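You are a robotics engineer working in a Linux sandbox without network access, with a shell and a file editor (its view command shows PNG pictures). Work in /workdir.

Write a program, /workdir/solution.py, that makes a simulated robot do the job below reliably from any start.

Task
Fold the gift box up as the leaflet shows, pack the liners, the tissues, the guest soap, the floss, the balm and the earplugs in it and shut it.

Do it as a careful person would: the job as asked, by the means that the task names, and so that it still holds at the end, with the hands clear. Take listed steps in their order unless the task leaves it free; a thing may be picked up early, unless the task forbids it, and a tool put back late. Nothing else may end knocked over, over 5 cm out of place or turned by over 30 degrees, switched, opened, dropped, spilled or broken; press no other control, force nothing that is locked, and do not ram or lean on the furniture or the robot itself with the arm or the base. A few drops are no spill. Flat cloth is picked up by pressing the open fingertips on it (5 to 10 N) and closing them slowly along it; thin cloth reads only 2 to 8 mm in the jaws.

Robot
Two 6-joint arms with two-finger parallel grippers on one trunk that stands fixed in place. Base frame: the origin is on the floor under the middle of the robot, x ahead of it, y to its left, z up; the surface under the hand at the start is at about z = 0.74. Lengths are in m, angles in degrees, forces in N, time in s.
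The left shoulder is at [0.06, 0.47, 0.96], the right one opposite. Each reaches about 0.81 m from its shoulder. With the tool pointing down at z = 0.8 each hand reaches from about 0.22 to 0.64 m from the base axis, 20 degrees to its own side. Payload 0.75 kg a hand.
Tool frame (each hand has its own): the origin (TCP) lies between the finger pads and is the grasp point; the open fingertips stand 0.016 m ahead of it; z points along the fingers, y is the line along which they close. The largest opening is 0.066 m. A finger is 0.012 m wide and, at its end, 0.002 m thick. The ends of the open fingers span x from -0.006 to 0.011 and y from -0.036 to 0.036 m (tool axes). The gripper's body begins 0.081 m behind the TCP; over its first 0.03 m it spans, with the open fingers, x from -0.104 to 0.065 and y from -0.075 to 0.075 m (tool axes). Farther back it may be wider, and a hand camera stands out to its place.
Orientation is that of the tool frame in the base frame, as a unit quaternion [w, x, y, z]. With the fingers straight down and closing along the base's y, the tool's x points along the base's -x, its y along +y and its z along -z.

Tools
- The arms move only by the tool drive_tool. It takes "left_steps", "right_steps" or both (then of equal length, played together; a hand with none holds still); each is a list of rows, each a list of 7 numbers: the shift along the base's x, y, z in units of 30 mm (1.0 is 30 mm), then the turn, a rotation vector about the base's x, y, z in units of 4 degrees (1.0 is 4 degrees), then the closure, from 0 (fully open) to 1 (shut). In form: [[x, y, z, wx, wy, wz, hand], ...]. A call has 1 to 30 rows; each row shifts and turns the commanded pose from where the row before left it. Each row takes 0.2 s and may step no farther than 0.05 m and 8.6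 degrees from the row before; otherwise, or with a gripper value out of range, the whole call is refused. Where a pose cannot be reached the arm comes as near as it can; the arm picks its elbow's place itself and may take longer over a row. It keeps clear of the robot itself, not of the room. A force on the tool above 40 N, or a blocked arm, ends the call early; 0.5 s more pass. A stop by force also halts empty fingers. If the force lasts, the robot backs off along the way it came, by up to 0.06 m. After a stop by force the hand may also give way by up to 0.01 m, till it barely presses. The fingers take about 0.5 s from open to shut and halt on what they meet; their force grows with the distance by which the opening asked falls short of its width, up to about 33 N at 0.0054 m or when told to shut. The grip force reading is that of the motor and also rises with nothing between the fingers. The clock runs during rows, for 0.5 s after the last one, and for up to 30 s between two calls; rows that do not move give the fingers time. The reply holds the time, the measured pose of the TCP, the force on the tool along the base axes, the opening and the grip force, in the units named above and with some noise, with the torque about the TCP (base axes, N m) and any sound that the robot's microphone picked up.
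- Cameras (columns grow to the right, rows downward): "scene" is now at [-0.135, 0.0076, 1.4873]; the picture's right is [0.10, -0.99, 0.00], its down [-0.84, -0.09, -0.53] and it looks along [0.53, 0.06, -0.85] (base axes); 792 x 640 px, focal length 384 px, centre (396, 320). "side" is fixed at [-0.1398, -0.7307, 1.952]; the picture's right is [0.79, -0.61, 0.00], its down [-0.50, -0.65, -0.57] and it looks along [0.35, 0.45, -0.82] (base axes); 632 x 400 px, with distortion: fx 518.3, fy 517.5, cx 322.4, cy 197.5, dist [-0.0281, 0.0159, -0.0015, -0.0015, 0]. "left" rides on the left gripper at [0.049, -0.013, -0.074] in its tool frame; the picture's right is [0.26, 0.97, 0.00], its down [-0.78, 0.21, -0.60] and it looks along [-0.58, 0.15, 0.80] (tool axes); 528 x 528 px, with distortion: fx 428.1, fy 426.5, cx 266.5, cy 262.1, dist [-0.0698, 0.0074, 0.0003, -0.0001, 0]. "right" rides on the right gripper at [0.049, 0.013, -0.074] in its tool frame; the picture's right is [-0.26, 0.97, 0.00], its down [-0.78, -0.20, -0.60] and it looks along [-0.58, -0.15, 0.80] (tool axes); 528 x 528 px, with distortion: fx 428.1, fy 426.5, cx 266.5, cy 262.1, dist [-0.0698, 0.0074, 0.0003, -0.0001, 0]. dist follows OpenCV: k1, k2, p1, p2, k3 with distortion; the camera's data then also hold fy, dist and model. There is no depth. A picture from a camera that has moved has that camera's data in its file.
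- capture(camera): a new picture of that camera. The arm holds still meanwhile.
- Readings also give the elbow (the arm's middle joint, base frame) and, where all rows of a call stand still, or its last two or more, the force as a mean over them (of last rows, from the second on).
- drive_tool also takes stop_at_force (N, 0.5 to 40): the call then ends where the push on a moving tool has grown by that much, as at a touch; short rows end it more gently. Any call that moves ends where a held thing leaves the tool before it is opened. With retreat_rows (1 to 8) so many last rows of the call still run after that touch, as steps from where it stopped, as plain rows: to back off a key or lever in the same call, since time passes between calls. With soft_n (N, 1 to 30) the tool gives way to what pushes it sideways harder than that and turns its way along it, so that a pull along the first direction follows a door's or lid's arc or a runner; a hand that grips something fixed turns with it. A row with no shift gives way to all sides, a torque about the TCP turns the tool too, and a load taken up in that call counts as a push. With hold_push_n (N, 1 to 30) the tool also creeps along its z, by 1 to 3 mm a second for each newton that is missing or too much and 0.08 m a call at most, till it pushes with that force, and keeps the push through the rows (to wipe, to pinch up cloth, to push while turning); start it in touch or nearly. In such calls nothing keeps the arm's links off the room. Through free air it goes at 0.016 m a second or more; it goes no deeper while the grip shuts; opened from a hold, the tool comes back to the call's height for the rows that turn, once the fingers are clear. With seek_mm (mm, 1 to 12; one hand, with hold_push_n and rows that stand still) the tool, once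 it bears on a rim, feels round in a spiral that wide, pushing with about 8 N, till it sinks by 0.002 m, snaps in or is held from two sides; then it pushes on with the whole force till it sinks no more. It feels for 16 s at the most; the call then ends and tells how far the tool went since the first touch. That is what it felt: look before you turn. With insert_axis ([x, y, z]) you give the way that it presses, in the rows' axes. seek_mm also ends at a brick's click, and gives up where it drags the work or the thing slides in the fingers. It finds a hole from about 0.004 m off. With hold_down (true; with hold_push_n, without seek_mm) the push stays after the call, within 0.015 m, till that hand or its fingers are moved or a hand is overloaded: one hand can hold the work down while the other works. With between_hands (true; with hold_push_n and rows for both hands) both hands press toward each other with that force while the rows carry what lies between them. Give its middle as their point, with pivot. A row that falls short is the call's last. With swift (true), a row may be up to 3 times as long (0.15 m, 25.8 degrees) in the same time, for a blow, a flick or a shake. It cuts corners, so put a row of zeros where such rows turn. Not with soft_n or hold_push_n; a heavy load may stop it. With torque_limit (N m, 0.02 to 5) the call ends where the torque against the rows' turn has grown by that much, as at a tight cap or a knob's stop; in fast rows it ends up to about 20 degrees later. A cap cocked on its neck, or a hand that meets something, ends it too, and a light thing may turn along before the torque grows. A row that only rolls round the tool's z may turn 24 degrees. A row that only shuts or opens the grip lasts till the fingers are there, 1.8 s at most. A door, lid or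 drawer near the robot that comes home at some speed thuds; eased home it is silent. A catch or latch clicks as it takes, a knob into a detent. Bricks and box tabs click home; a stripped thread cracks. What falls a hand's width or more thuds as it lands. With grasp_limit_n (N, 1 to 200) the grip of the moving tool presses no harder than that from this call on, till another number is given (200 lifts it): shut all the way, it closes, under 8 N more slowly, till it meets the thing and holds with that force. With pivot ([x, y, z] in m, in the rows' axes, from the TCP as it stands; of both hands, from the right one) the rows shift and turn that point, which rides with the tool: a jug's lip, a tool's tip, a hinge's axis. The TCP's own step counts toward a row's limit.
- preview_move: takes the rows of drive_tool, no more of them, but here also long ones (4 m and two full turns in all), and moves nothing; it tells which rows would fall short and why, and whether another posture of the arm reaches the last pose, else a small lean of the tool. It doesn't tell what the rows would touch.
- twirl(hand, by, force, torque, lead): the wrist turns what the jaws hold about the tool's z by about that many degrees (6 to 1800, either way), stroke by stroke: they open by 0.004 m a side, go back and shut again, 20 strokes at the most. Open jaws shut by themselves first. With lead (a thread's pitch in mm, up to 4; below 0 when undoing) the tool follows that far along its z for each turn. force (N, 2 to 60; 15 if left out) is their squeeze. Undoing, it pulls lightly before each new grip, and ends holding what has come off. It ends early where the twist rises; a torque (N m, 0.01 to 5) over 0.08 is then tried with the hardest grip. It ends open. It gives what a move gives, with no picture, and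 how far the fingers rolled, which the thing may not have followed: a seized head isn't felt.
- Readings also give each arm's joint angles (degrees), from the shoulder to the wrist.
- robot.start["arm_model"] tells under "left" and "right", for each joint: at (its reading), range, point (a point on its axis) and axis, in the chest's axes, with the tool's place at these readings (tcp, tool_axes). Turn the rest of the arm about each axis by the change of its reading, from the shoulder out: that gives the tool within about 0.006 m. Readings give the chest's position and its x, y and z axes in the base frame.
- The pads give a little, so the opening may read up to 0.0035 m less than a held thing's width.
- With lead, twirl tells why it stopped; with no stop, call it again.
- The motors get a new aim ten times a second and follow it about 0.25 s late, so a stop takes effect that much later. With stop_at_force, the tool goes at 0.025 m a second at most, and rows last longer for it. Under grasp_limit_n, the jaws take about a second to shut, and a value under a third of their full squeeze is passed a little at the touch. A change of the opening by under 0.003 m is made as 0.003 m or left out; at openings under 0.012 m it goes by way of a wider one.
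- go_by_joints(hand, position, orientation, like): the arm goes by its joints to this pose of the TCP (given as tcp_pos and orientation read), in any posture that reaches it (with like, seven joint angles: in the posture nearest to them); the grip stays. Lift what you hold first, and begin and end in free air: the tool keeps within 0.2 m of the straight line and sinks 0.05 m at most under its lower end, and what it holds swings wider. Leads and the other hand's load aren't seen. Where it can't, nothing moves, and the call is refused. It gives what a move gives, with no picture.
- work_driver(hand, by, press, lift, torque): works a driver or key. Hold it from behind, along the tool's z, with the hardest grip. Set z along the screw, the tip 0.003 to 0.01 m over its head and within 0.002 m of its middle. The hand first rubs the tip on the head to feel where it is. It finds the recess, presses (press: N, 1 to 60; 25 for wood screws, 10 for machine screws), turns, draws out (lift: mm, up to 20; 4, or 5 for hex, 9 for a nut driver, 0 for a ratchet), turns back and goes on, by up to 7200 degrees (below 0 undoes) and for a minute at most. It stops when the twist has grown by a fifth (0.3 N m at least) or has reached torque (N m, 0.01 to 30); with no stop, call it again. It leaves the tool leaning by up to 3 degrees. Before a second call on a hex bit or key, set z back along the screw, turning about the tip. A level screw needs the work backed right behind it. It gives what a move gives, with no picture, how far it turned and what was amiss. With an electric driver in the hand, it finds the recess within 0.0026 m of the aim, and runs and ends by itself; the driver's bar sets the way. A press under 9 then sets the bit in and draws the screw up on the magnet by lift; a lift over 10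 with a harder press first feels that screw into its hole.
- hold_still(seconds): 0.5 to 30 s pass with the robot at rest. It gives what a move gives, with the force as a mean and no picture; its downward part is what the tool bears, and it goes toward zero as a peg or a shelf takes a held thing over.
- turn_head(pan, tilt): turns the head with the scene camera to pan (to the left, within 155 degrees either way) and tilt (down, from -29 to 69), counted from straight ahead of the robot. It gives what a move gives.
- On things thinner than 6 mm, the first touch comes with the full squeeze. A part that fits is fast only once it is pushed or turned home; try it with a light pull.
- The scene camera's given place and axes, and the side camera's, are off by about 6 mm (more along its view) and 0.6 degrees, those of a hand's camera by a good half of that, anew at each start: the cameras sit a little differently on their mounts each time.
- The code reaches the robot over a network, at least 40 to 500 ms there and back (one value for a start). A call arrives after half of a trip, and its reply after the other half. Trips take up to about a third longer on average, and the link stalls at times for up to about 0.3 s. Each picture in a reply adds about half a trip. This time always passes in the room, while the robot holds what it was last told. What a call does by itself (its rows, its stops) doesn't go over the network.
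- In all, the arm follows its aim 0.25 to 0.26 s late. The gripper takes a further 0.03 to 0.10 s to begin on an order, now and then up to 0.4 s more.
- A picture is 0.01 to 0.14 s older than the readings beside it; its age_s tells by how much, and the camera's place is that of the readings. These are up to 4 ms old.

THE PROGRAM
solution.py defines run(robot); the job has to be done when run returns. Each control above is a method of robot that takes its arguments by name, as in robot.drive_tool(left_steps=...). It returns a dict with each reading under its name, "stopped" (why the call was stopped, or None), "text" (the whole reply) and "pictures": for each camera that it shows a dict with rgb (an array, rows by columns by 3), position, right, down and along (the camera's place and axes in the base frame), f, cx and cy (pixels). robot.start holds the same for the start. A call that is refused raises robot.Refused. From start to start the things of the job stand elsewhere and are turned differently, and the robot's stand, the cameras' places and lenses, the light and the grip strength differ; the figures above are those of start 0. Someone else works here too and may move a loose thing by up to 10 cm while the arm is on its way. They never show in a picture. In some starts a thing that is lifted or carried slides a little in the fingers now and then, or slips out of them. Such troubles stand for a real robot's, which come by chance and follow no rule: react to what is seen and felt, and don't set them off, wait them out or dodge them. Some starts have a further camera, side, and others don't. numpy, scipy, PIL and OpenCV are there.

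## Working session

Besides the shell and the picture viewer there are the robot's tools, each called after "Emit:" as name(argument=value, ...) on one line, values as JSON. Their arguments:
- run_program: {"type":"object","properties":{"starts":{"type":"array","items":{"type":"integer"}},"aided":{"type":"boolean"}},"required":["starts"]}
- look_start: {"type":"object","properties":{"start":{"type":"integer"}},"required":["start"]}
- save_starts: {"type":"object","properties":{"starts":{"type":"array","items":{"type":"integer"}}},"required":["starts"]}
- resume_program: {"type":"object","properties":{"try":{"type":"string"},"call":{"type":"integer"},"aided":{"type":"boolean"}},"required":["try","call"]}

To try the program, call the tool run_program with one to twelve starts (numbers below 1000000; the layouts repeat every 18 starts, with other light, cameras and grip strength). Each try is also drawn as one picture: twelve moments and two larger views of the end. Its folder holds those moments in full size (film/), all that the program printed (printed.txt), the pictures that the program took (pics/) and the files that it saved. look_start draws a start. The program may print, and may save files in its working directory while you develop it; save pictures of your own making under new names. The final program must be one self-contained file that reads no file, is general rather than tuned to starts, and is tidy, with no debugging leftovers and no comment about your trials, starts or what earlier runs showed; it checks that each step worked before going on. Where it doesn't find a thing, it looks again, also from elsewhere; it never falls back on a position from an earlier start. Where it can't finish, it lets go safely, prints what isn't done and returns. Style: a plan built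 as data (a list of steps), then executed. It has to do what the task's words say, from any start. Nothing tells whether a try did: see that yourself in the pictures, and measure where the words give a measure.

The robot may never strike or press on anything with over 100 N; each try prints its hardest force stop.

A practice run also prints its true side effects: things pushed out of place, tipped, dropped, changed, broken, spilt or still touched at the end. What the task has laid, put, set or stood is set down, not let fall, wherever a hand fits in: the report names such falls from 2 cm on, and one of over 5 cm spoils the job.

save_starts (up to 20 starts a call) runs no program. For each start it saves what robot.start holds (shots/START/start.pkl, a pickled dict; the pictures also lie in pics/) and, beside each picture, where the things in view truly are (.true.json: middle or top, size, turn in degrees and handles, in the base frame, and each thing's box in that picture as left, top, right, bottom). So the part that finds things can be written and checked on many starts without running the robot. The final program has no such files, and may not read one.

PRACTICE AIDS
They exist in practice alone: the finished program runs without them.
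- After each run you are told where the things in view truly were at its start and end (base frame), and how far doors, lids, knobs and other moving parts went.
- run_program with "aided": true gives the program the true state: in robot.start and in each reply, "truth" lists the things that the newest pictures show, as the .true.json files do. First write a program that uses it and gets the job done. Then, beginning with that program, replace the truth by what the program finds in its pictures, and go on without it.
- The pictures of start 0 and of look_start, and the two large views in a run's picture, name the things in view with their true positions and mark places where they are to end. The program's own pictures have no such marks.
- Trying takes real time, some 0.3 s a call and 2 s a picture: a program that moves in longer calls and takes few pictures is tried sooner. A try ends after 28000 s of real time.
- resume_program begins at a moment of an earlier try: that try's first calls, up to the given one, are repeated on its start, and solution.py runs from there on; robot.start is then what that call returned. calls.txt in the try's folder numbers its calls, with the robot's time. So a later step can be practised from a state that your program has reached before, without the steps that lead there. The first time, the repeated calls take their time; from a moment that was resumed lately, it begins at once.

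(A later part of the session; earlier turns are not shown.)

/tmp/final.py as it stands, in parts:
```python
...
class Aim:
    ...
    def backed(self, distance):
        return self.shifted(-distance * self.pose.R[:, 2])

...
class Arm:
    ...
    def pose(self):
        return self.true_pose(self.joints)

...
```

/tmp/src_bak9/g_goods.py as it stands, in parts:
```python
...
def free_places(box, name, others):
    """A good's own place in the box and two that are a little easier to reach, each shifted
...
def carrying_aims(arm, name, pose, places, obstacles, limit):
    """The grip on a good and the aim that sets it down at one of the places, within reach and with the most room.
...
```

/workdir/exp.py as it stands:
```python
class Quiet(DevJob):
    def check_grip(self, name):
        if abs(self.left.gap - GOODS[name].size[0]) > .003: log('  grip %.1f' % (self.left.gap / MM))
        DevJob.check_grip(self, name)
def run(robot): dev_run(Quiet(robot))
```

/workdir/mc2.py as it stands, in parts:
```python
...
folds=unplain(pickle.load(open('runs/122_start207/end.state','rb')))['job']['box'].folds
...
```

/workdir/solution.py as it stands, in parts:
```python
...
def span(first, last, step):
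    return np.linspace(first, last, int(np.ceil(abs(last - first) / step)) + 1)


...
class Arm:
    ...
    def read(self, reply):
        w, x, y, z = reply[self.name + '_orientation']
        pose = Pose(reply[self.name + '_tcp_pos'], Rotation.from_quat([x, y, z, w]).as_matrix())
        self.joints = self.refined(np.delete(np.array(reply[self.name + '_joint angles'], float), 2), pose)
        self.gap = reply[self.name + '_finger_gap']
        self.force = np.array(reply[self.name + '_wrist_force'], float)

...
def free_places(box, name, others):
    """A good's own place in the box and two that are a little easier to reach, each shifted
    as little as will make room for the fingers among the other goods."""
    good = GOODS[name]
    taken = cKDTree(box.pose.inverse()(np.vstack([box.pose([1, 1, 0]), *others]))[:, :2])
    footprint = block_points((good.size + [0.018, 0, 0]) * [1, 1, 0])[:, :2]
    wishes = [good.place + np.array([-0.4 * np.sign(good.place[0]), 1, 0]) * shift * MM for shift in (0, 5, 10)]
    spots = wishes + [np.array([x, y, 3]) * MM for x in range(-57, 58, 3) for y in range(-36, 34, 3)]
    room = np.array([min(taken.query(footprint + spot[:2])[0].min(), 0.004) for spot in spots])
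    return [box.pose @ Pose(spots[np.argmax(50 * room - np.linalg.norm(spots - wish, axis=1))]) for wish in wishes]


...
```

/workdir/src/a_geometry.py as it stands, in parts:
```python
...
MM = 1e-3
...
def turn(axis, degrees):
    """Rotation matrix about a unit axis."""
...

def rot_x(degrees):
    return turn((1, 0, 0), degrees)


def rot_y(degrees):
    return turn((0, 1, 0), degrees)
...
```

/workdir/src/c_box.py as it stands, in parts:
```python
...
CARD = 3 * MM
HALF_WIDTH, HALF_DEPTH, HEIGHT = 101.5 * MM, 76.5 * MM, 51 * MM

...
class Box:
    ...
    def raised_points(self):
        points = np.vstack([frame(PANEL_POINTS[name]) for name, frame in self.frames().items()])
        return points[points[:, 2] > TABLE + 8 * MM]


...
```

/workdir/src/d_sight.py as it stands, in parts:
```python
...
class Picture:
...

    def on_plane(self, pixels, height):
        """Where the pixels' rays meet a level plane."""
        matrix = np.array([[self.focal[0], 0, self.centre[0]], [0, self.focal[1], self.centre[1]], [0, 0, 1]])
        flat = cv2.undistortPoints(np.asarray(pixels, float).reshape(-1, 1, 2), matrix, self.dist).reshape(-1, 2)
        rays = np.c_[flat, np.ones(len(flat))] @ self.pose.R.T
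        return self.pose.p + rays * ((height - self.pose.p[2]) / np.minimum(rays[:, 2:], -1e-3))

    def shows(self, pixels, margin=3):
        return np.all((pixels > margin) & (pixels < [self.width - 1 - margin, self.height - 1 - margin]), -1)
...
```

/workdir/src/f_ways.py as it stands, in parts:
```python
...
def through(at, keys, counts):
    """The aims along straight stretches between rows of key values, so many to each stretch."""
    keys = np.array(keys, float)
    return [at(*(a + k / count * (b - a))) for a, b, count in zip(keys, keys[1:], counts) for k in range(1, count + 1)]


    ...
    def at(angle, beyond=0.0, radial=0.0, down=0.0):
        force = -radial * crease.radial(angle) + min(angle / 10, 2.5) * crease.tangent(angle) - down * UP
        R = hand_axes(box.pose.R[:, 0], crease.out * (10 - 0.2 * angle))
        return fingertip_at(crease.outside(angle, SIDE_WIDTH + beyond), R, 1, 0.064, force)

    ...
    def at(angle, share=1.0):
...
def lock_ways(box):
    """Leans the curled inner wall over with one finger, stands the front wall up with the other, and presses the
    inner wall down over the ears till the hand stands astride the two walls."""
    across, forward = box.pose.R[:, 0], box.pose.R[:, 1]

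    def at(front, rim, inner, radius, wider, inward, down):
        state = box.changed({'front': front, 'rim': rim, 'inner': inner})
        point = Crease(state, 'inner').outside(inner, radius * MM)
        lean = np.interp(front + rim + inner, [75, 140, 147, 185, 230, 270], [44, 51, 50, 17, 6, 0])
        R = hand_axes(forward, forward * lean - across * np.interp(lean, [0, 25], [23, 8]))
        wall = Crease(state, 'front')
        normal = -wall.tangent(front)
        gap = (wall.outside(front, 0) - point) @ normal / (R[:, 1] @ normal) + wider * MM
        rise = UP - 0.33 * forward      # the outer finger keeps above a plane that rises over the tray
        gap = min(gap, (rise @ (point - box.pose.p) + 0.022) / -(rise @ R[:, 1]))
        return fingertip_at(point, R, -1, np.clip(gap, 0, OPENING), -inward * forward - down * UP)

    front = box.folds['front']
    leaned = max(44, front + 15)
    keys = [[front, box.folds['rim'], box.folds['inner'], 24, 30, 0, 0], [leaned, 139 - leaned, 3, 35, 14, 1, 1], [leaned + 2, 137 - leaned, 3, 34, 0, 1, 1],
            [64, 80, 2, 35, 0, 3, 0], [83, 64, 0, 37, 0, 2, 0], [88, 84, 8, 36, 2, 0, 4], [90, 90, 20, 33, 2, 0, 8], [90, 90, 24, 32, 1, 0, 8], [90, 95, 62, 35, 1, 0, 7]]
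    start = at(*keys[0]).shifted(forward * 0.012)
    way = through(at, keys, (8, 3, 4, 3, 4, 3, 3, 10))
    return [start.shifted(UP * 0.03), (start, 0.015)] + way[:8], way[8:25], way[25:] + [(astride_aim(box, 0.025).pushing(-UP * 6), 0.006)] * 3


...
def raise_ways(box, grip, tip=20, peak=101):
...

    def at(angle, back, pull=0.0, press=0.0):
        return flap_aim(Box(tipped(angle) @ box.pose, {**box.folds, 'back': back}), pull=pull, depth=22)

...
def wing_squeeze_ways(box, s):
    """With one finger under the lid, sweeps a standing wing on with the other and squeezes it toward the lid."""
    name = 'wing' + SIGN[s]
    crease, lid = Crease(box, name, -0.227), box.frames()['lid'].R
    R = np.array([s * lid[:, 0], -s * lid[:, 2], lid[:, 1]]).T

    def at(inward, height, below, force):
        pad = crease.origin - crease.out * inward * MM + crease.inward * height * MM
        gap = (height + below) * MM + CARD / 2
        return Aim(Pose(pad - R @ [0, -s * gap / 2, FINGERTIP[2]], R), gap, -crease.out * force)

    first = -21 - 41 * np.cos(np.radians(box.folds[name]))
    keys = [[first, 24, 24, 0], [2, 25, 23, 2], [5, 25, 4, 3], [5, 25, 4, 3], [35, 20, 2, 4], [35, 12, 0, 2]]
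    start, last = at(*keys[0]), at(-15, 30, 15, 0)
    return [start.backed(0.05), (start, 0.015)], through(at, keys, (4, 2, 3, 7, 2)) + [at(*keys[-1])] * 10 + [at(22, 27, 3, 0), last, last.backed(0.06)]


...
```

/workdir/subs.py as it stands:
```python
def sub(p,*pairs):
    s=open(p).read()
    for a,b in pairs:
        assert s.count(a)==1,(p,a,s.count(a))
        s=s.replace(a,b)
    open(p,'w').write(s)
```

```bash
cd /workdir; cat src/h_job.py src/i_plan.py
```

```text
# ------------------------------------------------------------------ the job

CLEAR = TABLE + 0.11        # a TCP this high passes over the walls
BRISK = {'step': 0.042, 'swing': 8.0}
TRIES = 3
LOCKED = {'front': 89.5, 'rim': 81, 'inner': 98, 'front ear+': 89.6, 'front ear-': 89.6}


class Job:
    """What is known of the things on the table, and the work on them."""

    def __init__(self, robot):
        self.body = Body(robot)
        self.robot, self.left, self.right = robot, self.body.left, self.body.right
        self.box = self.tray = None
        self.scene_shows = False        # whether the scene camera makes out the card
        self.scene_error = Pose()       # its true pose in its given frame
        self.greys = {}                 # each camera's colour cast
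        self.goods = {}                 # where they were just seen
        self.expected = {}              # where each was last seen or carried to
        self.packed = {}                # the poses, in the box's frame, of those that lie in it
        self.taken_at = None            # the grip on the good that is being carried
        self.lid_pressed = False
        self.attempt = 0                # how often the step in hand has been tried before

    @property
    def locked(self):
        return self.body.clicks >= 2 and self.box.folds['front'] > 83

    # ---- looking

    def picture(self, arm=None):
        """A picture of a hand's camera, or else of the scene camera, with the camera's true pose."""
        name = arm.name if arm else 'scene'
        picture = Picture(self.robot.capture(camera=name)['pictures'][name], self.greys.get(name, (1, 1, 1)))
        if arm:
            picture.arm, picture.joints = arm, arm.refined(arm.joints, picture.given @ arm.drawn_mount.inverse())
        picture.pose = picture.believed = arm.true_pose(picture.joints) @ arm.mount() if arm else picture.given @ self.scene_error
        return picture

    def view(self, arm, target, heading, distance=0.36):
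        aim = viewing_aim(arm, target, heading, distance, 15)
        self.move({arm: arm.way_to(aim, CLEAR) + [aim]}, **BRISK)
        return self.picture(arm)

    def overview(self):
        """The scene camera's picture, in a list that is empty where that camera is too dazzled to show the card."""
        return [self.picture()] if self.scene_shows else []

    def glance(self, search, least):
        """Turns the head till a search finds its thing. Gives the thing's pose, or None."""
        for pan, tilt in ((-5, 55), (-25, 55), (15, 50)):
            self.body.take(self.robot.turn_head(pan=pan, tilt=tilt))
            pose, match = search([self.picture()])
            if match > least:
                return pose
        return None

    def sweep(self, arm, search, thing):
        """Searches an arm's side of the table with its own camera. Gives the thing's pose."""
        start = arm.aim
        pose, match = search([self.view(arm, np.array([0.38, y * arm.side, TABLE]), -40 * arm.side, 0.45) for y in (0.34, 0.22, 0.1, -0.02)])
        self.move({arm: arm.way_to(start, CLEAR) + [start]}, **BRISK)
        if match < 0.45:
            raise Trouble(f'the {thing} is not to be seen')
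        return pose

    def survey(self):
        """Finds the flat box, and learns from views of it how the arms and the cameras truly stand."""
        arms, views, fingers = [self.right, self.left], [], {}
        parks = {arm: Pose((0.33, 0.42 * arm.side, 1.02), DOWN) for arm in arms}
        for arm in arms:
            self.body.send_to(arm, parks[arm])
        first = self.glance(search_blank, 0.75)
        blank = first or self.sweep(self.right, search_blank, 'flat box')
        for arm in arms:
            own = []
            for aim in itertools.islice(survey_aims(arm, blank, own), 14):
                self.move({arm: arm.way_to(aim, TABLE) + [aim] * 2})
                picture = self.picture(arm)
                matches, miss = match_flat(picture, blank, (60, 45, 30, 20, 12, 6, 3, 2)[4 * (len(own) > 1):])
                if miss < 0.4:
                    own.append(picture)
                    views.append((picture, matches))
                    blank = calibrate(arms, views, blank, fingers)
            self.move({arm: arm.way_to(Aim(parks[arm], OPENING), CLEAR)})
            if len(own) < 5:
                raise Trouble(f'the {arm.name} camera does not make out the box')
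            fingers[arm] = (own[0], match_fingers(arm, own))
            self.greys[arm.name] = np.median([picture.table_colour(blank) for picture in own], 0)
        blank = calibrate(arms, views, blank, fingers)
        if first:
            last = self.glance(search_blank, 0.6)
            if not last or max(np.divide(first.gap(last), (0.009, 4))) > 1:
                raise Trouble('the box was moved')
            scene = self.picture()
            self.scene_shows = match_flat(scene, blank, (9, 6, 3, 2))[1] < 0.5
            self.scene_error, self.greys['scene'] = scene.given.inverse() @ scene.pose, scene.table_colour(blank)
        self.tray = (self.scene_shows and self.glance(search_tray, 0.45)) or self.sweep(self.left, search_tray, 'tray')
        self.box = Box(blank)

    def see(self, expected=None):
        """Lifts the hands off and looks at the box from its front and its back, if need be again from farther off.
        expected has, for each crease that was worked on, its least, likeliest and greatest angle."""
        self.lift(self.left, self.right)
        self.goods, open_lid = {}, 15 < self.box.folds['back'] < 75
        for swing, distance in ((0, 0.36), (15, 0.45)):
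            ways = {}
            for arm, heading in ((self.left, -68 - swing), (self.right, 112 - swing)):
                target = self.box.pose([0, -0.12, 0.05] if open_lid and arm is self.right else [0, 0.01, 0.02])
                ways[arm] = arm.way_to(viewing_aim(arm, target, heading, distance), self.height(arm))
            ways[self.left][:0] = [self.left.aim] * (len(ways[self.right]) - 1)     # it waits till the right hand has left
            self.move({arm: way + way[-1:] for arm, way in ways.items()}, **BRISK)
            scene = self.overview()
            fit = self.make_out(scene + [self.picture(self.left), self.picture(self.right)], expected or {})
            if fit.share > 0.7:
                self.box = fit.box
                if scene:
                    self.follow_tray(scene)
                return
        raise Trouble('the box is not to be made out')

    def make_out(self, pictures, expected):
        return make_out(self.box.changed(LOCKED) if self.locked else self.box, pictures, expected, LOCKED if self.locked else ())

    def follow_tray(self, pictures):
        tray, match = search_tray(pictures)
        if match > 0.55 and (tray.gap(self.tray)[0] > 0.012 or abs(wrap(yaw_of(tray) - yaw_of(self.tray), 180)) > 7):
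            self.tray = tray

    def find_goods(self, wanted):
        """Finds the goods, wherever they have got to, looking from a further place if the wanted one does not show."""
        views = [self.view(self.left, self.box.pose.p, -60)]
        for target, heading in ((self.tray.p, -25), ((self.tray.p + self.box.pose.p) / 2, -40)):
            views.append(self.view(self.left, target, heading))
            scene = self.overview()
            fit = fit_box(self.box, scene or views[:1], {})
            if fit.share < 0.65:
                self.see()
            elif fit.box.pose.gap(self.box.pose)[0] > 2 * MM or fit.box.pose.gap(self.box.pose)[1] > 1:
                self.box = Box(fit.box.pose, self.box.folds)
            self.follow_tray(scene or views)
            self.goods = {name: self.box.pose @ pose for name, pose in self.packed.items()}
            for name, good in GOODS.items():
                pose, match = find_good(good, scene + views, self.box, self.goods.get(name) or self.expected.get(name))
                if match > (0.75 if name in self.packed else 0.42):
                    self.goods[name] = self.expected[name] = pose
            self.packed = {name: self.box.pose.inverse() @ pose for name, pose in self.goods.items() if lies_inside(self.box, pose)}
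            if wanted in self.goods:
                return
        raise Trouble(f'the {wanted} is not to be seen')

    def moved_since(self, name):
        """From close by: the slight motion that takes a good from where it was seen to where it lies."""
        seen = self.goods[name]
        pose, match = find_close(GOODS[name], self.picture(self.left), seen.p)
        twist = 0 if name == 'balm' else wrap(yaw_of(pose) - yaw_of(seen), 90 if name == 'floss' else 180)
        if match > 0.55 and seen.gap(pose)[0] < 0.016 and abs(twist) < 15:
            return about(seen.p, UP, twist).shifted(pose.p - seen.p)
        return None

    # ---- moving

    def move(self, ways, **options):
        self.body.move(ways, **options)

    @staticmethod
    def check_followed(arm, limit, trouble):
        if np.linalg.norm(arm.pose.p - arm.aim.pose.p) > limit:
            raise Trouble(trouble)

    def other(self, arm):
        return self.left if arm is self.right else self.right

    def height(self, arm):
        """How high a TCP has to be to pass over the box. Only the right hand goes beyond its back wall."""
        points = self.box.raised_points()
        if arm is self.left:
            points = points[points[:, 1] > self.box.pose.p[1] - 0.11]
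        return max(CLEAR, points[:, 2].max(initial=0) + 0.045)

    def lift(self, *arms):
        """Takes hands straight up, clear of the box, and makes sure where they are told to be."""
        ways = {}
        for arm in arms:
            aim = arm.aim.pushing((0, 0, 0))
            if aim.pose.p[2] < self.height(arm) - 0.005:
                ways[arm] = [(aim.shifted(UP * 0.01), 0.005), aim.shifted(UP * max(0.011, self.height(arm) - aim.pose.p[2]))]
        if ways:
            self.move(ways)
        for arm in arms:
            if not arm.sure:
                with contextlib.suppress(self.robot.Refused):
                    self.body.send_to(arm, arm.forward(arm.joints).shifted(UP * 0.015))

    def aside(self, arm):
        self.move({arm: arm.way_to(Aim(Pose((0.33, self.box.pose.p[1] + 0.44 * arm.side, TABLE + 0.2), DOWN), 0.04), self.height(arm))}, **BRISK)

    def press(self, arm, aim, force, height=CLEAR):
        self.move({arm: arm.way_to(aim, height) + [(aim.shifted(UP * 0.01), 0.02), (aim, 0.004), aim.shifted(-UP * MM).pushing(-UP * force)]}, **BRISK)

    def hold(self, arm, spots, way, obstacles=(), force=18):
        """Presses the box down at one of the spots, out of the way that the other hand will go."""
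        card = np.vstack([self.box.raised_points(), *obstacles])
        self.press(arm, holding_aim(arm, [(self.box.pose([x * MM, y * MM, CARD]), gap * MM) for x, y, gap in spots], way, card), force)

    def pinch(self, arm, grip, force=0.0):
        """Closes the fingers on a wall and bears down on it."""
        shut = grip.opened(0)
        self.move({arm: arm.way_to(grip, self.height(arm)) + [(grip, 0.015)] + [shut] * 4 + [shut.pushing(-UP * force)]}, grasp_limit_n=200, **BRISK)

    def unpinch(self, arm, gap=0.032):
        aim = arm.aim.pushing((0, 0, 0))
        self.move({arm: [aim] + [aim.opened(gap)] * 3 + [aim.opened(gap).shifted(UP * 0.05)]})

    def against(self, worker, way, **options):
        """Moves one hand while the other, which holds the box, pushes against it."""
        holder = self.other(worker)
        rest = holder.aim.pushing(holder.aim.push * UP)
        counter = [rest.pushing(rest.push - 0.7 * aim_of(leg).push * [1, 1, 0]) for leg in way]
        self.move({worker: way, holder: counter}, **options)

    def approach(self, arm, way, height=None):
        self.move({arm: arm.way_to(aim_of(way[0]), height or self.height(arm))}, **BRISK)

    def work(self, arm, way, height=CLEAR, **options):
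        self.approach(arm, way, height)
        self.against(arm, way, **options)

    def bring(self, x, y, yaw=0, upright=0):
        """Slides the box over the table to where the next fold is within reach, unless it is there.
        Taking it by a side also straightens that side, which is done for each that leans at less than upright."""
        goal = on_table(x, y, yaw)
        for attempt in range(TRIES + 2):
            distance, angle = self.box.pose.gap(goal)
            standing = {s: self.box.folds['side' + SIGN[s]] - 2 * s for s in SIGN
                        if self.box.folds['side' + SIGN[s]] > 60 and self.box.pose([s * HALF_WIDTH, 0, 0])[0] > DECK_FRONT + 0.065}
            leaning = attempt < 2 and min(standing.values(), default=90) < upright
            if distance < 0.011 + 0.002 * attempt and angle < 4 + attempt and not leaning:
                return
            if attempt > TRIES:
                raise Trouble('the box does not slide')
            if standing:
                self.carry(goal, min(standing, key=standing.get))
            else:
                self.drag(goal)
            self.see()

    def drag(self, goal):
        """Turns and slides the flat box with a fingertip on each end."""
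        ways = {}
        for arm, along in ((self.left, 0.15), (self.right, -0.17)):
            spot = rot_z(np.clip(-yaw_of(self.box.pose) / 2, -25, 25)) @ [0, along, CARD]
            start, end = self.box.pose(spot), goal(spot)
            R = reaching_axes(arm, max(start, end, key=lambda point: np.linalg.norm(point - arm.shoulder)), 6)
            self.press(arm, fingertip_at(start, R), 8)
            heading = unit(end - start)
            force = 12 - 4 * heading @ unit((start - arm.shoulder) * [1, 1, 0])     # an arm that draws in bears down less
            ways[arm] = [fingertip_at(self.box.pose.toward(goal, share)(spot) - UP * MM, R, push=min(60 * share, 7) * heading - force * UP)
                         for share in (0.05, 0.1, 0.4, 0.7, 1.0, 1.0)]
        self.move(ways, step=0.01)
        self.box = Box(goal, self.box.folds)

    def carry(self, goal, s):
        """Slides the box by one of its sides or, where its lid is in the way, by the front wall."""
        arm = self.left if self.box.slope > 50 else self.right
        self.aside(self.other(arm))
        self.pinch(arm, front_grip(self.box) if arm is self.left else side_grip(self.box, arm, s, 0, -10))
        self.move({arm: [Aim(goal @ self.box.pose.inverse() @ arm.aim.pose, 0, unit(goal.p - self.box.pose.p))] * 2}, step=0.012)
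        self.unpinch(arm, arm.gap + 0.016)
        self.box = Box(goal, self.box.folds)

    def beside_tray(self, room, nearest):
        """The y of a box that has so much room toward the tray."""
        return min(nearest, self.tray(block_points(TRAY_SIZE, 1))[:, 1].min() - room)

    # ---- folding

    def pry_side(self):
        self.bring(0.329, -0.23)
        arm, across = self.right, self.box.pose.R[:, 0]
        touch, flick = pry_ways(self.box, 12 + 2 * self.attempt)
        self.hold(self.left, [(-10, 62, 60), (-40, 102, 60)], touch + flick)
< truncated lines 285-308 >
...GN[s]: (55, 83, 97)})

    def tip_against(self, name, spots, grip, peak):
        """Bends a flat panel up by holding it down and tipping the rest of the box."""
        crease = Crease(self.box, name)
        up, down = tilt_ways(self.box, name, grip, peak)
        boxes = [Box(about(crease.origin, crease.axis, -angle) @ self.box.pose, {**self.box.folds, name: angle}) for angle in span(0, peak, 22)]
        self.hold(self.left, spots, up, [box.raised_points() for box in boxes])
        self.work(self.right, up, grasp_limit_n=200)
        self.lift(self.left)
        self.aside(self.left)
        self.move({self.right: down})
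        self.see({name: (0, 0.45 * peak, 45), 'side+': (70, 86, 95)})

    def raise_side(self):
        self.bring(0.415, -0.23)
        self.tip_against('side-', [(-130, 45, 30), (-130, 100, 20)], side_grip(self.box, self.right, 1, -0.02, -10), 44)

    def raise_front(self):
        self.bring(0.365, -0.225)
        self.tip_against('front', [(0, 106, 24)], side_grip(self.box, self.right, 1, -0.01, -45), 64)

    def curl_top(self):
        way = curl_way(self.box)
        self.aside(self.left)
        self.approach(self.right, way)
        self.move({self.right: way})
        self.see({'front': (5, 20, 45), 'rim': (0, 56, 85)})

    def hold_for_lock(self, force):
        self.bring(0.33, max(self.beside_tray(0.145, -0.137), -0.156), -10, upright=83)
        pose = self.box.pose
        self.press(self.right, fingertip_at(pose([0, -0.045, CARD]), hand_axes(pose.R[:, 0], -pose.R[:, 1] * 28), gap=0.04), force)

    def double_front(self):
        self.hold_for_lock(14)
        left, right, self.body.clicks = self.left, self.right, 0
        lean, up, down = lock_ways(self.box)
        self.work(left, lean, self.height(left))
        self.check_followed(left, 0.009, 'the wall top catches on a finger')
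        rest = right.aim.pushing(right.aim.push * UP)
        self.move({left: up + down, right: [rest] * len(up) + [rest.pushing(-UP * force) for force in (11, 7, 3)]}, grasp_limit_n=8)
        if left.gap < 0.0385:       # wider, it has the inner wall edge on
            self.squeeze_walls()
        self.leave_walls()

    def press_tabs(self):
        self.hold_for_lock(3)
        wide = astride_aim(self.box, 0.044).shifted(self.box.pose.R[:, 1] * 0.009)
        self.move({self.left: self.left.way_to(wide, self.height(self.left)) + [(wide, 0.01)] + [astride_aim(self.box, 0.026)] * 3})
        self.squeeze_walls()
        self.leave_walls()

    def squeeze_walls(self):
        """Works the inner wall's tabs over the floor to their slots. The pads cling to the card, so it goes by stages:
        rolling one way, the hand lifts the tabs along; rolling back, it pushes them home."""
        arm = self.left
        for stage in range(9):
            gap = arm.gap
            rolls = np.linspace(0 if gap > 0.0095 else 4, 8 if gap > 0.02 else 4, 5)
            if stage:
                self.move({arm: [arm.aim.opened(gap + 0.003)] * 2 + [astride_aim(self.box, gap + 0.003, rolls[0])] * 2})
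            if self.body.clicks >= 2:
                return
            self.move({arm: [astride_aim(self.box, max(gap - 0.003 * k, 0.009), roll).opened(0) for k, roll in enumerate(rolls)]}, grasp_limit_n=200)
            if arm.gap < 0.0095:
                self.move({arm: [astride_aim(self.box, 0.009, roll).opened(0) for roll in (0, 0, 0, -4, -4, -4, -4)]})

    def leave_walls(self):
        arm = self.left
        loose = arm.aim.opened(arm.gap + 0.008)
        self.move({arm: [loose] * 4 + [loose.opened(arm.gap + 0.02), loose.opened(arm.gap + 0.02).shifted(UP * 0.07)]}, grasp_limit_n=200)
        self.see({'front': (10, 90, 95), 'rim': (40, 82, 110), 'inner': (0, 97, 115), 'side+': (70, 90, 95), 'side-': (70, 90, 95)})

    def bring_for_lid(self):
        self.bring(0.397, self.beside_tray(0.098, -0.122))

    def raise_back(self):
        self.bring_for_lid()
        left, right = self.left, self.right
        tip, take, held, swing = raise_ways(self.box, side_grip(self.box, left, -1, -0.02, 30))
        self.move({left: left.way_to(aim_of(tip[0]), CLEAR) + tip, right: right.way_to(take[0], CLEAR)}, grasp_limit_n=200)
        self.take_card(take)
        self.move({left: held, right: swing})
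        self.move({left: [left.aim.pushing(-UP * 8 - self.box.pose.R[:, 0] * 4)] * 2})
        self.unpinch(left)
        self.see({'back': (0, 30, 55), 'lid': (-5, 10, 30)})

    def take_card(self, way):
        self.move({self.right: way}, grasp_limit_n=200)
        if self.right.gap < 0.8 * MM:
            raise Trouble('the card is not between the fingers')

    def fold_wing(self, s):
        self.bring_for_lid()
        name, slope = 'wing' + SIGN[s], np.clip(self.box.slope, 29, 36)
        standing = self.box.folds[name] > 58
        take, roll = ([], []) if standing else wing_ways(self.box, s, slope)
        enter, squeeze = wing_squeeze_ways(self.box if standing else self.box.sloped(slope).changed({name: 68}), s)
        spots = [(-15, 0, 60), (-28, 10, 60), (0, 10, 60), (-28, 0, 60), (-28, 20, 60)]
        self.hold(self.left, spots, take + roll + enter + squeeze, [self.tray(block_points(TRAY_SIZE * [1, 1, 2], 0.012))], force=25)
        if not standing:
            self.approach(self.right, take)
            self.take_card(take)
            self.move({self.right: roll})
        self.move({self.right: self.right.way_to(enter[0], self.height(self.right) if standing else TABLE) + enter}, **BRISK)
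        self.against(self.right, squeeze)
        self.see({name: (0, 93, 112), 'back': (5, 26, 45), 'lid': (-5, 8, 25)})

    def fold_flap(self):
        self.bring_for_lid()
        take, swing = flap_ways(self.box)
        self.pinch(self.left, side_grip(self.box, self.left, -1, 0.005, 35), 8)
        self.approach(self.right, take)
        self.take_card(take)
        self.move({self.right: swing})
        self.unpinch(self.left)
        self.see({'flap': (-20, 70, 95), 'back': (0, 18, 40), 'lid': (-5, 6, 25)})

    # ---- packing

    def pack(self, name):
        arm = self.left
        self.bring(0.325, self.beside_tray(0.093, -0.11))
        if name not in self.goods:
            self.aside(self.right)
            self.find_goods(name)
        aims = self.go_over(name)
        if not aims:
            return
        take, put = aims
        shut = take.opened(0)
        self.move({arm: [take.backed(0.05), take.backed(0.035), (take, 0.012), take] + [shut] * 6}, grasp_limit_n=18)
        self.taken_at = take
        self.check_grip(name)
        self.move({arm: [(shut.shifted(UP * 0.02), 0.01)] + arm.way_to(put.opened(0), TABLE + 0.095)})
        self.check_grip(name)
        self.expected[name] = put.pose @ take.pose.inverse() @ self.goods[name]
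        if self.set_down(put):
            self.packed[name] = self.box.pose.inverse() @ self.expected[name]
        self.find_goods(name)

    def go_over(self, name):
        """Brings the left hand over a good, following it if it is moved.
        Gives the aims that take it and set it down, or None if it turns out to lie in the box."""
        arm, seen = self.left, None
        for _ in range(TRIES):
            if name in self.packed:
                return None
            others = [pose(block_points(GOODS[other].size)) for other, pose in self.goods.items() if other != name]
            limit = max(0.52, self.tray(block_points(TRAY_SIZE, 1))[:, 0].max() + 0.02)
            take, put = carrying_aims(arm, name, self.goods[name], free_places(self.box, name, others), np.vstack([self.box.raised_points(), *others]), limit)
            hover = take.backed(0.06).opened(OPENING)
            self.move({arm: arm.way_to(hover, hover.pose.p[2] + 0.01) + [hover] * 2})
            motion = self.moved_since(name)
            if motion:
                self.goods[name] = motion @ self.goods[name]
                return Aim(motion @ take.pose, take.gap), put
            if seen and seen.gap(self.goods[name])[0] < 0.005:      # it has twice been found there
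                return take, put
            seen = self.goods[name]
            self.find_goods(name)
        raise Trouble(f'the {name} does not stay where it is seen')

    def check_grip(self, name):
        if not -0.008 < self.left.gap - GOODS[name].size[0] < 0.005:
            raise Trouble(f'the {name} is not squarely in the fingers')

    def set_down(self, aim):
        """Lowers a good and lets it go. Tells whether it was in the fingers to the last."""
        arm = self.left
        shut, loose = aim.opened(0), aim.opened(min(arm.gap + 0.008, OPENING))
        self.move({arm: [(shut.shifted(UP * 0.01), 0.015), (shut.pushing(-UP * 2), 0.005), shut.pushing(-UP * 2)]})
        self.taken_at, held = None, arm.gap > 0.02
        self.move({arm: [loose] * 4 + [(loose.backed(0.03), 0.01), loose.backed(0.07)]}, grasp_limit_n=200)
        return held

    def shut(self):
        if self.goods:
            self.see()
        self.bring(0.322, self.beside_tray(0.093, -0.117))
        left, right, grip = self.left, self.right, front_grip(self.box)
        self.pinch(left, grip, 6)
        lift, pinch, lower, free, press = shut_ways(self.box)
        self.approach(right, lift)
        self.move({right: lift})
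        self.move({right: pinch})
        forward = self.box.pose.R[:, 1]
        self.move({left: [grip.opened(0)] + [grip] * 3 + [grip.shifted(UP * 0.04 + forward * 0.005), grip.shifted(UP * 0.08 + forward * 0.28)]})
        for way in lower:
            self.move({right: way})
            self.check_followed(right, 0.014, 'the lid catches on the walls')
        self.move({right: free})
        self.move({right: press})
        self.see({'back': (10, 89, 95), 'lid': (0, 90, 98), 'flap': (30, 88, 100), 'wing+': (0, 90, 100), 'wing-': (0, 90, 100)})

    def press_lid(self):
        """Presses where the lid meets the front wall, whose top keeps the fingers from pushing the lid too far."""
        pose = self.box.pose
        aim = fingertip_at(pose([0, 0.067, 0.054]), hand_axes(pose.R[:, 0], pose.R[:, 1] * 8), gap=0.05)
        self.press(self.left, aim, 6 + 3 * self.attempt)
        self.lid_pressed = True
        self.see({'back': (10, 89, 95), 'lid': (0, 90, 98)})

    def let_go(self):
        """Sets a carried good down where it was taken, opens the hands and draws them back."""
        for arm in self.body.arms.values():
            self.body.start_afresh(arm)
        if self.taken_at and self.left.gap > 0.012:
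            take, self.taken_at = self.taken_at, None
            self.move({self.left: self.left.way_to(take.opened(0), TABLE + 0.095)})
            self.set_down(take)
        self.taken_at = None
        for arm in self.body.arms.values():
            if self.box and arm.aim.pose.p[2] < self.height(arm):
                loose = arm.aim.opened(min(arm.gap + 0.02, OPENING))
                self.move({arm: [loose] * 3 + [(loose.backed(0.05), 0.01)]}, grasp_limit_n=200)
        if self.box:
            self.lift(self.left, self.right)
            self.move({arm: [arm.aim.shifted([0, 0.06 * arm.side, 0.02])] for arm in self.body.arms.values()})

    def recover(self):
        """After a mishap: lets go and looks at everything afresh. Tells whether the work can go on."""
        for _ in range(TRIES):
            with contextlib.suppress(Trouble, self.robot.Refused):
                self.let_go()
                if self.box:
                    self.see({name: (min(angle, 0) - 20, angle, 125) for name, angle in self.box.folds.items()
                              if name != 'floor' and not (self.locked and name in LOCKED)})
                return True
        return False


# ----------------------------------------------------------------- the plan

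Step = namedtuple('Step', 'words action arguments done needs', defaults=[()])


def folded(name, low, high=115):
    return lambda job: low <= job.box.folds[name] <= high


def wing_stands(name):
    """A wing that keeps springing back may stand a little short of square."""
    return lambda job: 86.5 - job.attempt <= job.box.folds[name] <= 115


def is_doubled(job):
    return job.box.folds['front'] > 83 and job.box.folds['rim'] + job.box.folds['inner'] > 160


def is_shut(job):
    return job.lid_pressed and job.box.slope > 176.5 and all(folded(name, 68)(job) for name in ('back', 'wing+', 'wing-'))


def make_plan():
    ends = ((1, 'far'), (-1, 'near'))
    plan = [Step('find the box and the tray', Job.survey, (), lambda job: job.box is not None)]
    for (s, end), action in zip(ends, (Job.pry_side, Job.raise_side)):
        lift = Step(f'lift the {end} side off the table', action, (), folded('side' + SIGN[s], 6))
        plan += [lift, Step(f'fold the {end} side up', Job.fold_side, (s,), folded('side' + SIGN[s], 78), [lift])]
    plan += [Step(f'fold the {end} {wall} ear in', Job.fold_ear, (wall, s), folded(f'{wall} ear' + SIGN[s], 80, 125))
             for s, end in ends[::-1] for wall in ('back', 'front')]
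    curl = Step('fold the wall top over', Job.curl_top, (), folded('rim', 35, 125))
    double = Step('stand the front wall up and turn the inner wall down', Job.double_front, (), is_doubled, [curl])
    plan += [Step('bend the front wall up', Job.raise_front, (), folded('front', 17)), curl, double,
             Step('press the inner wall down till its tabs click', Job.press_tabs, (), lambda job: job.locked, [double]),
             Step('bend the back wall up', Job.raise_back, (), lambda job: job.box.slope > 22)]
    plan += [Step(f'fold the {end} wing in', Job.fold_wing, (s,), wing_stands('wing' + SIGN[s])) for s, end in ends]
    plan += [Step('fold the flap in', Job.fold_flap, (), folded('flap', 62))]
    packing = [Step(f'pack the {name}', Job.pack, (name,), lambda job, name=name: name in job.packed) for name in GOODS]
    lower = Step('lower the lid, wings and flap inside', Job.shut, (), lambda job: job.box.slope > 160, packing)
    return plan + packing + [lower, Step('press the lid shut', Job.press_lid, (), is_shut, [lower])]


def carry_out(job, step):
    """Works at a step till it is seen to be done, first making good what it needs. Tells whether it is done."""
    for attempt in range(TRIES + 1):
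        if step.done(job):
            return True
        if not all(carry_out(job, need) for need in step.needs):
            return False
        job.attempt = attempt
        try:
            step.action(job, *step.arguments)
        except (Trouble, job.robot.Refused) as trouble:
            print(f'{step.words}: {trouble}')
            if not job.recover():
                return False
    return step.done(job)


def run(robot):
    job, plan = Job(robot), make_plan()
    for number, step in enumerate(plan):
        if not carry_out(job, step):
            print('Not done: ' + '; '.join(left.words for left in plan[number:]))
            return
    print('The box is folded, packed and shut.')
```

```bash
cd /workdir; cp -r src /tmp/src_bak10; sed -n 40,43p src/g_goods.py; grep -n "on_plane\|rot_x" src/x_dev.py off.py mc2.py exp.py; python3 - <<'E'
from subs import sub
sub('src/a_geometry.py', ('''def rot_x(degrees):
    return turn((1, 0, 0), degrees)


''', ''))
sub('src/c_box.py', ('HALF_WIDTH, HALF_DEPTH, HEIGHT = 101.5 * MM, 76.5 * MM, 51 * MM', 'HALF_WIDTH, HALF_DEPTH = 101.5 * MM, 76.5 * MM'))
sub('src/d_sight.py', ('''    def on_plane(self, pixels, height):
        """Where the pixels' rays meet a level plane."""
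        matrix = np.array([[self.focal[0], 0, self.centre[0]], [0, self.focal[1], self.centre[1]], [0, 0, 1]])
        flat = cv2.undistortPoints(np.asarray(pixels, float).reshape(-1, 1, 2), matrix, self.dist).reshape(-1, 2)
        rays = np.c_[flat, np.ones(len(flat))] @ self.pose.R.T
        return self.pose.p + rays * ((height - self.pose.p[2]) / np.minimum(rays[:, 2:], -1e-3))

''', ''))
sub('src/f_ways.py', ('    def at(angle, back, pull=0.0, press=0.0):\n', '    def at(angle, back, pull=0.0, _press=0.0):\n'),
 ('''    keys = [[front, box.folds['rim'], box.folds['inner'], 24, 30, 0, 0], [leaned, 139 - leaned, 3, 35, 14, 1, 1], [leaned + 2, 137 - leaned, 3, 34, 0, 1, 1],
            [64, 80, 2, 35, 0, 3, 0], [83, 64, 0, 37, 0, 2, 0], [88, 84, 8, 36, 2, 0, 4], [90, 90, 20, 33, 2, 0, 8], [90, 90, 24, 32, 1, 0, 8], [90, 95, 62, 35, 1, 0, 7]]
''', '''    keys = [[front, box.folds['rim'], box.folds['inner'], 24, 30, 0, 0], [leaned, 139 - leaned, 3, 35, 14, 1, 1],
            [leaned + 2, 137 - leaned, 3, 34, 0, 1, 1], [64, 80, 2, 35, 0, 3, 0], [83, 64, 0, 37, 0, 2, 0], [88, 84, 8, 36, 2, 0, 4],
            [90, 90, 20, 33, 2, 0, 8], [90, 90, 24, 32, 1, 0, 8], [90, 95, 62, 35, 1, 0, 7]]
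'''),
 ('''    return [start.backed(0.05), (start, 0.015)], through(at, keys, (4, 2, 3, 7, 2)) + [at(*keys[-1])] * 10 + [at(22, 27, 3, 0), last, last.backed(0.06)]
''', '''    return ([start.backed(0.05), (start, 0.015)],
            through(at, keys, (4, 2, 3, 7, 2)) + [at(*keys[-1])] * 10 + [at(22, 27, 3, 0), last, last.backed(0.06)])
'''))
sub('src/h_job.py', ('''            take, put = carrying_aims(arm, name, self.goods[name], free_places(self.box, name, others), np.vstack([self.box.raised_points(), *others]), limit)
''', '''            places, obstacles = free_places(self.box, name, others), np.vstack([self.box.raised_points(), *others])
            take, put = carrying_aims(arm, name, self.goods[name], places, obstacles, limit)
'''))
E
sed -n 200,215p src/f_ways.py; sed -n 258,276p src/f_ways.py; grep -n "HEIGHT\b" src/*.py; python3 -m pyflakes --version 2>/dev/null
```

```text
         'floss': Good((42, 42, 17), (1, 17), (115, 160), 0.06, (0.35, 9), label=27),
         'balm': Good((41, 41, 19), (54, 23), (-2, 16), 0.18, (0.6, 9), label=27),
         'earplugs': Good((34, 48, 24), (-52, 19), (-75, -15), 0.075, (0.1, 0.82))}
TRAY_SIZE = np.array([170, 250, 12]) * MM
    """Takes a wing's front corner between the fingers and rolls it over toward the lid."""
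    name = 'wing' + SIGN[s]
    first = box.folds[name]

    def at(angle, slope=slope, gap=0.0):
        frame = box.sloped(slope).changed({name: angle}).frames()[name]
        along = frame.R @ rot_z(s * np.interp(angle, [50, 135], [0, 21])) @ [0, 1, 0]
        closing = -s * frame.R[:, 2]
        R = np.array([np.cross(closing, along), closing, along]).T
        return Aim(Pose(frame([s * 0.128, -0.241, CARD / 2]) - R @ [FINGERTIP[0], 0, 0.009], R), gap)

    start, last = at(first, box.slope, 0.056), at(78, gap=0.03)
    return ([start.backed(0.05), (start, 0.015)] + [start.opened(0)] * 4,
            [at(angle) for angle in span(first, peak, 7)] + [at(peak)] * 3 + [at(angle) for angle in span(peak, 78, 7)] + [last] * 3 + [last.backed(0.06)])


    and presses the lid down."""
    first, flap, forward = box.slope, box.folds['flap'], box.pose.R[:, 1]
    raised = max(78, first + 4)
    ready = max(100, raised + 12)

    def at(*shape, **options):
        return corner_aim(box, *shape, **options)

    def around(slope):
        return at(slope, flap, 40, np.interp(slope, [24, 78], [76, flap / 2 - 1]))

    lift = [around(first - 3).backed(0.05), (around(first - 3), 0.015)] + [around(slope) for slope in span(first, raised, 4)]
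    pinch = ([at(raised, flap, 8), at(raised, flap, 0)] + [at(np.interp(angle, [flap, 130], [raised, raised + 10]), angle, -2) for angle in span(flap, 130, 8)]
             + [at(slope, 130, -2, push=forward * 2) for slope in span(raised + 10, ready, 4)])
    stops = [ready] + [slope for slope in (120, 132, 151) if slope > ready] + [170]
    lower = [[at(slope, 130, -2, push=forward) for slope in span(*stage, 4)] for stage in zip(stops, stops[1:])]
    free = [(171, 125, -2)] + [(171, 112, 0)] * 2 + [(172, 98, 2, 35)] * 3
    press = [(174, 96, 10, 12)] * 2 + [(177, 93, 10, -3)] * 2 + [(180, 90, 10, -10)] * 3
    return lift, pinch, lower, *([at(*key, push=-UP * 3) for key in keys] for keys in (free, press))
```

```bash
cd /workdir; python3 - <<'E'
from subs import sub
sub('src/g_goods.py', ('''    spots = wishes + [np.array([x, y, 3]) * MM for x in range(-57, 58, 3) for y in range(-36, 34, 3)]
''', '''    spots = wishes + [np.array([x, y, 3]) * MM for x in range(-57, 58, 3) for y in range(-36, 34, 3)
                      if y * MM + good.size[1] / 2 < 0.0545]        # short of where the flap goes in
'''))
sub('src/f_ways.py', ('''            [at(angle) for angle in span(first, peak, 7)] + [at(peak)] * 3 + [at(angle) for angle in span(peak, 78, 7)] + [last] * 3 + [last.backed(0.06)])
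''', '''            [at(angle) for angle in span(first, peak, 7)] + [at(peak)] * 3
            + [at(angle) for angle in span(peak, 78, 7)] + [last] * 3 + [last.backed(0.06)])
'''), ('''    pinch = ([at(raised, flap, 8), at(raised, flap, 0)] + [at(np.interp(angle, [flap, 130], [raised, raised + 10]), angle, -2) for angle in span(flap, 130, 8)]
''', '''    pinch = ([at(raised, flap, 8), at(raised, flap, 0)]
             + [at(np.interp(angle, [flap, 130], [raised, raised + 10]), angle, -2) for angle in span(flap, 130, 8)]
'''))
E
(time timeout 100 python3 off.py 4 17) 2>&1 | tail -30; (time timeout 60 python3 mc2.py 9 4) 2>&1 | tail -12; cat src/[a-w]*_*.py > solution.py; python3 -c "
import ast;ast.parse(open('solution.py').read())
import solution"; head -30 solution.py; wc -l solution.py
```

```text
######## layout 4
    pinch r [102.  -5.  43.] lean 10 roll 120 room 44 tray 196 slack 69
== 17 pack the liners ok 253 rows 0.5s
== 18 pack the tissues ok 77 rows 0.4s
== 19 pack the guest soap ok 81 rows 0.3s
== 20 pack the floss ok 98 rows 0.5s
== 21 pack the balm ok 68 rows 1.1s
== 22 pack the earplugs ok 109 rows 0.4s
    pinch l [-3. 72. 46.] lean 20 roll 79 room 30 tray 121 slack 62
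== 23 lower the lid, wings and flap inside ok 202 rows 0.3s
    press l [ 0. 67. 71.] lean 8 roll -30 room 2 tray 124 slack 51
== 24 press the lid shut ok 21 rows 0.0s
rows 4138 calls 266 time 1067.0

real	0m9.673s
user	0m9.785s
sys	0m0.068s

real	0m0.524s
user	0m0.654s
sys	0m0.063s
import contextlib
import functools
import itertools
import re
from collections import namedtuple

import cv2
import numpy as np
from scipy.ndimage import gaussian_filter, map_coordinates, maximum_filter1d
from scipy.optimize import least_squares
from scipy.spatial import ConvexHull, cKDTree
from scipy.spatial.transform import Rotation

# ---------------------------------------------------------------- geometry

MM = 1e-3
TABLE = 0.74
DECK_FRONT, DECK_TOP = 0.18, 0.833      # the plate on which the arms stand
UP = np.array([0.0, 0.0, 1.0])
DOWN = np.diag([-1.0, 1.0, -1.0])


class Trouble(Exception):
    """A step did not work and could not be put right."""


def unit(v):
    v = np.asarray(v, float)
    return v / (np.linalg.norm(v, axis=-1, keepdims=True) + 1e-12)

2090 solution.py
```

```bash
cd /workdir; python3 - <<'E'
from subs import sub
sub('src/a_geometry.py', ('import contextlib\n', '''"""Folds a flat gift box, packs six goods from a tray into it and shuts it.

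The job is a list of steps (make_plan, at the end). Each has a check, made on a model of the box and the goods that is
fitted to fresh pictures, and is tried again till that check passes.
"""
import contextlib
'''))
E
cat src/[a-w]*_*.py > solution.py; python3 -c "import solution"; grep -n "print\|open(\|#.*start\|TODO" solution.py; head -20 mc2.py; cp solution.py /tmp/solution_C.py
```

```text
1440:    footprint = block_points((good.size + [0.018, 0, 0]) * [1, 1, 0])[:, :2]
1444:    room = np.array([min(taken.query(footprint + spot[:2])[0].min(), 0.004) for spot in spots])
2083:            print(f'{step.words}: {trouble}')
2093:            print('Not done: ' + '; '.join(left.words for left in plan[number:]))
2095:    print('The box is folded, packed and shut.')
src=open('/workdir/off.py').read().split("if __name__")[0].replace("exec(''.join(open(f).read() for f in sorted(glob.glob('/workdir/src/[a-x]*_*.py'))))","exec(''.join(open(f).read() for f in sorted(glob.glob('/workdir/src/[a-x]*_*.py'))).replace('    if best[0] < -0.2:','    SC.append((name[:4],best[0]))\\n    if best[0] < -0.2:'))")
SC=[]; exec(src)
folds=unplain(pickle.load(open('runs/122_start207/end.state','rb')))['job']['box'].folds
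msgs=[]; log=print=lambda *a: msgs.append(' '.join(map(str,a)))
import builtins
for seed in range(int(sys.argv[1]),int(sys.argv[2])):
    j=FakeJob(seed%18); j.rng=r=np.random.default_rng(seed); j.check=True; j.room=lambda *a: None
    for a in (j.left,j.right): a.errors[:6]=r.normal(0,[.7,.7,1,2,2,2]); a.errors[12:15]=r.normal([0,2.3*a.side,3],.5)
    j.tray=on_table(*(j.tray.p[:2]+r.normal(0,.004,2)),yaw_of(j.tray)+r.normal(0,1.5))
    j.box=Box(on_table(.325+r.normal(0,.003),j.beside_tray(.093,-.11)+r.normal(0,.003),r.normal(0,1)),folds); j.body.clicks=2
    if len(sys.argv)>3:
        n=list(GOODS)[seed//18%6 if 0 else r.integers(6)]
        for _ in range(200):
            p=Pose(j.real[n].p+[*r.uniform(-.07,.07,2),0],rot_z(r.uniform(-25,25))@j.real[n].R); q=j.tray.inverse()(p.p)
            if min(np.linalg.norm(p.p-o.p) for k,o in j.real.items() if k!=n)>.058 and j.box.pose.inverse()(p.p)[1]>.11: j.real[n]=p; break
    SC.clear(); msgs.clear(); ok=all(carry_out(j,step) for step in make_plan()[17:])
    builtins.print(seed,seed%18,'%.0f,%.0f'%tuple(j.box.pose.p[:2]/MM),'ok' if ok else 'FAILED',' '.join('%s %.2f'%s for s in SC[:8] if s[1]<.3),'|',' '.join('%d'%(j.box.pose.inverse()(j.real[n].p)[1]/MM) for n in('floss','balm','earplugs')),*sorted({' '.join(m.split())[:80] for m in msgs})[:3],flush=True)
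```

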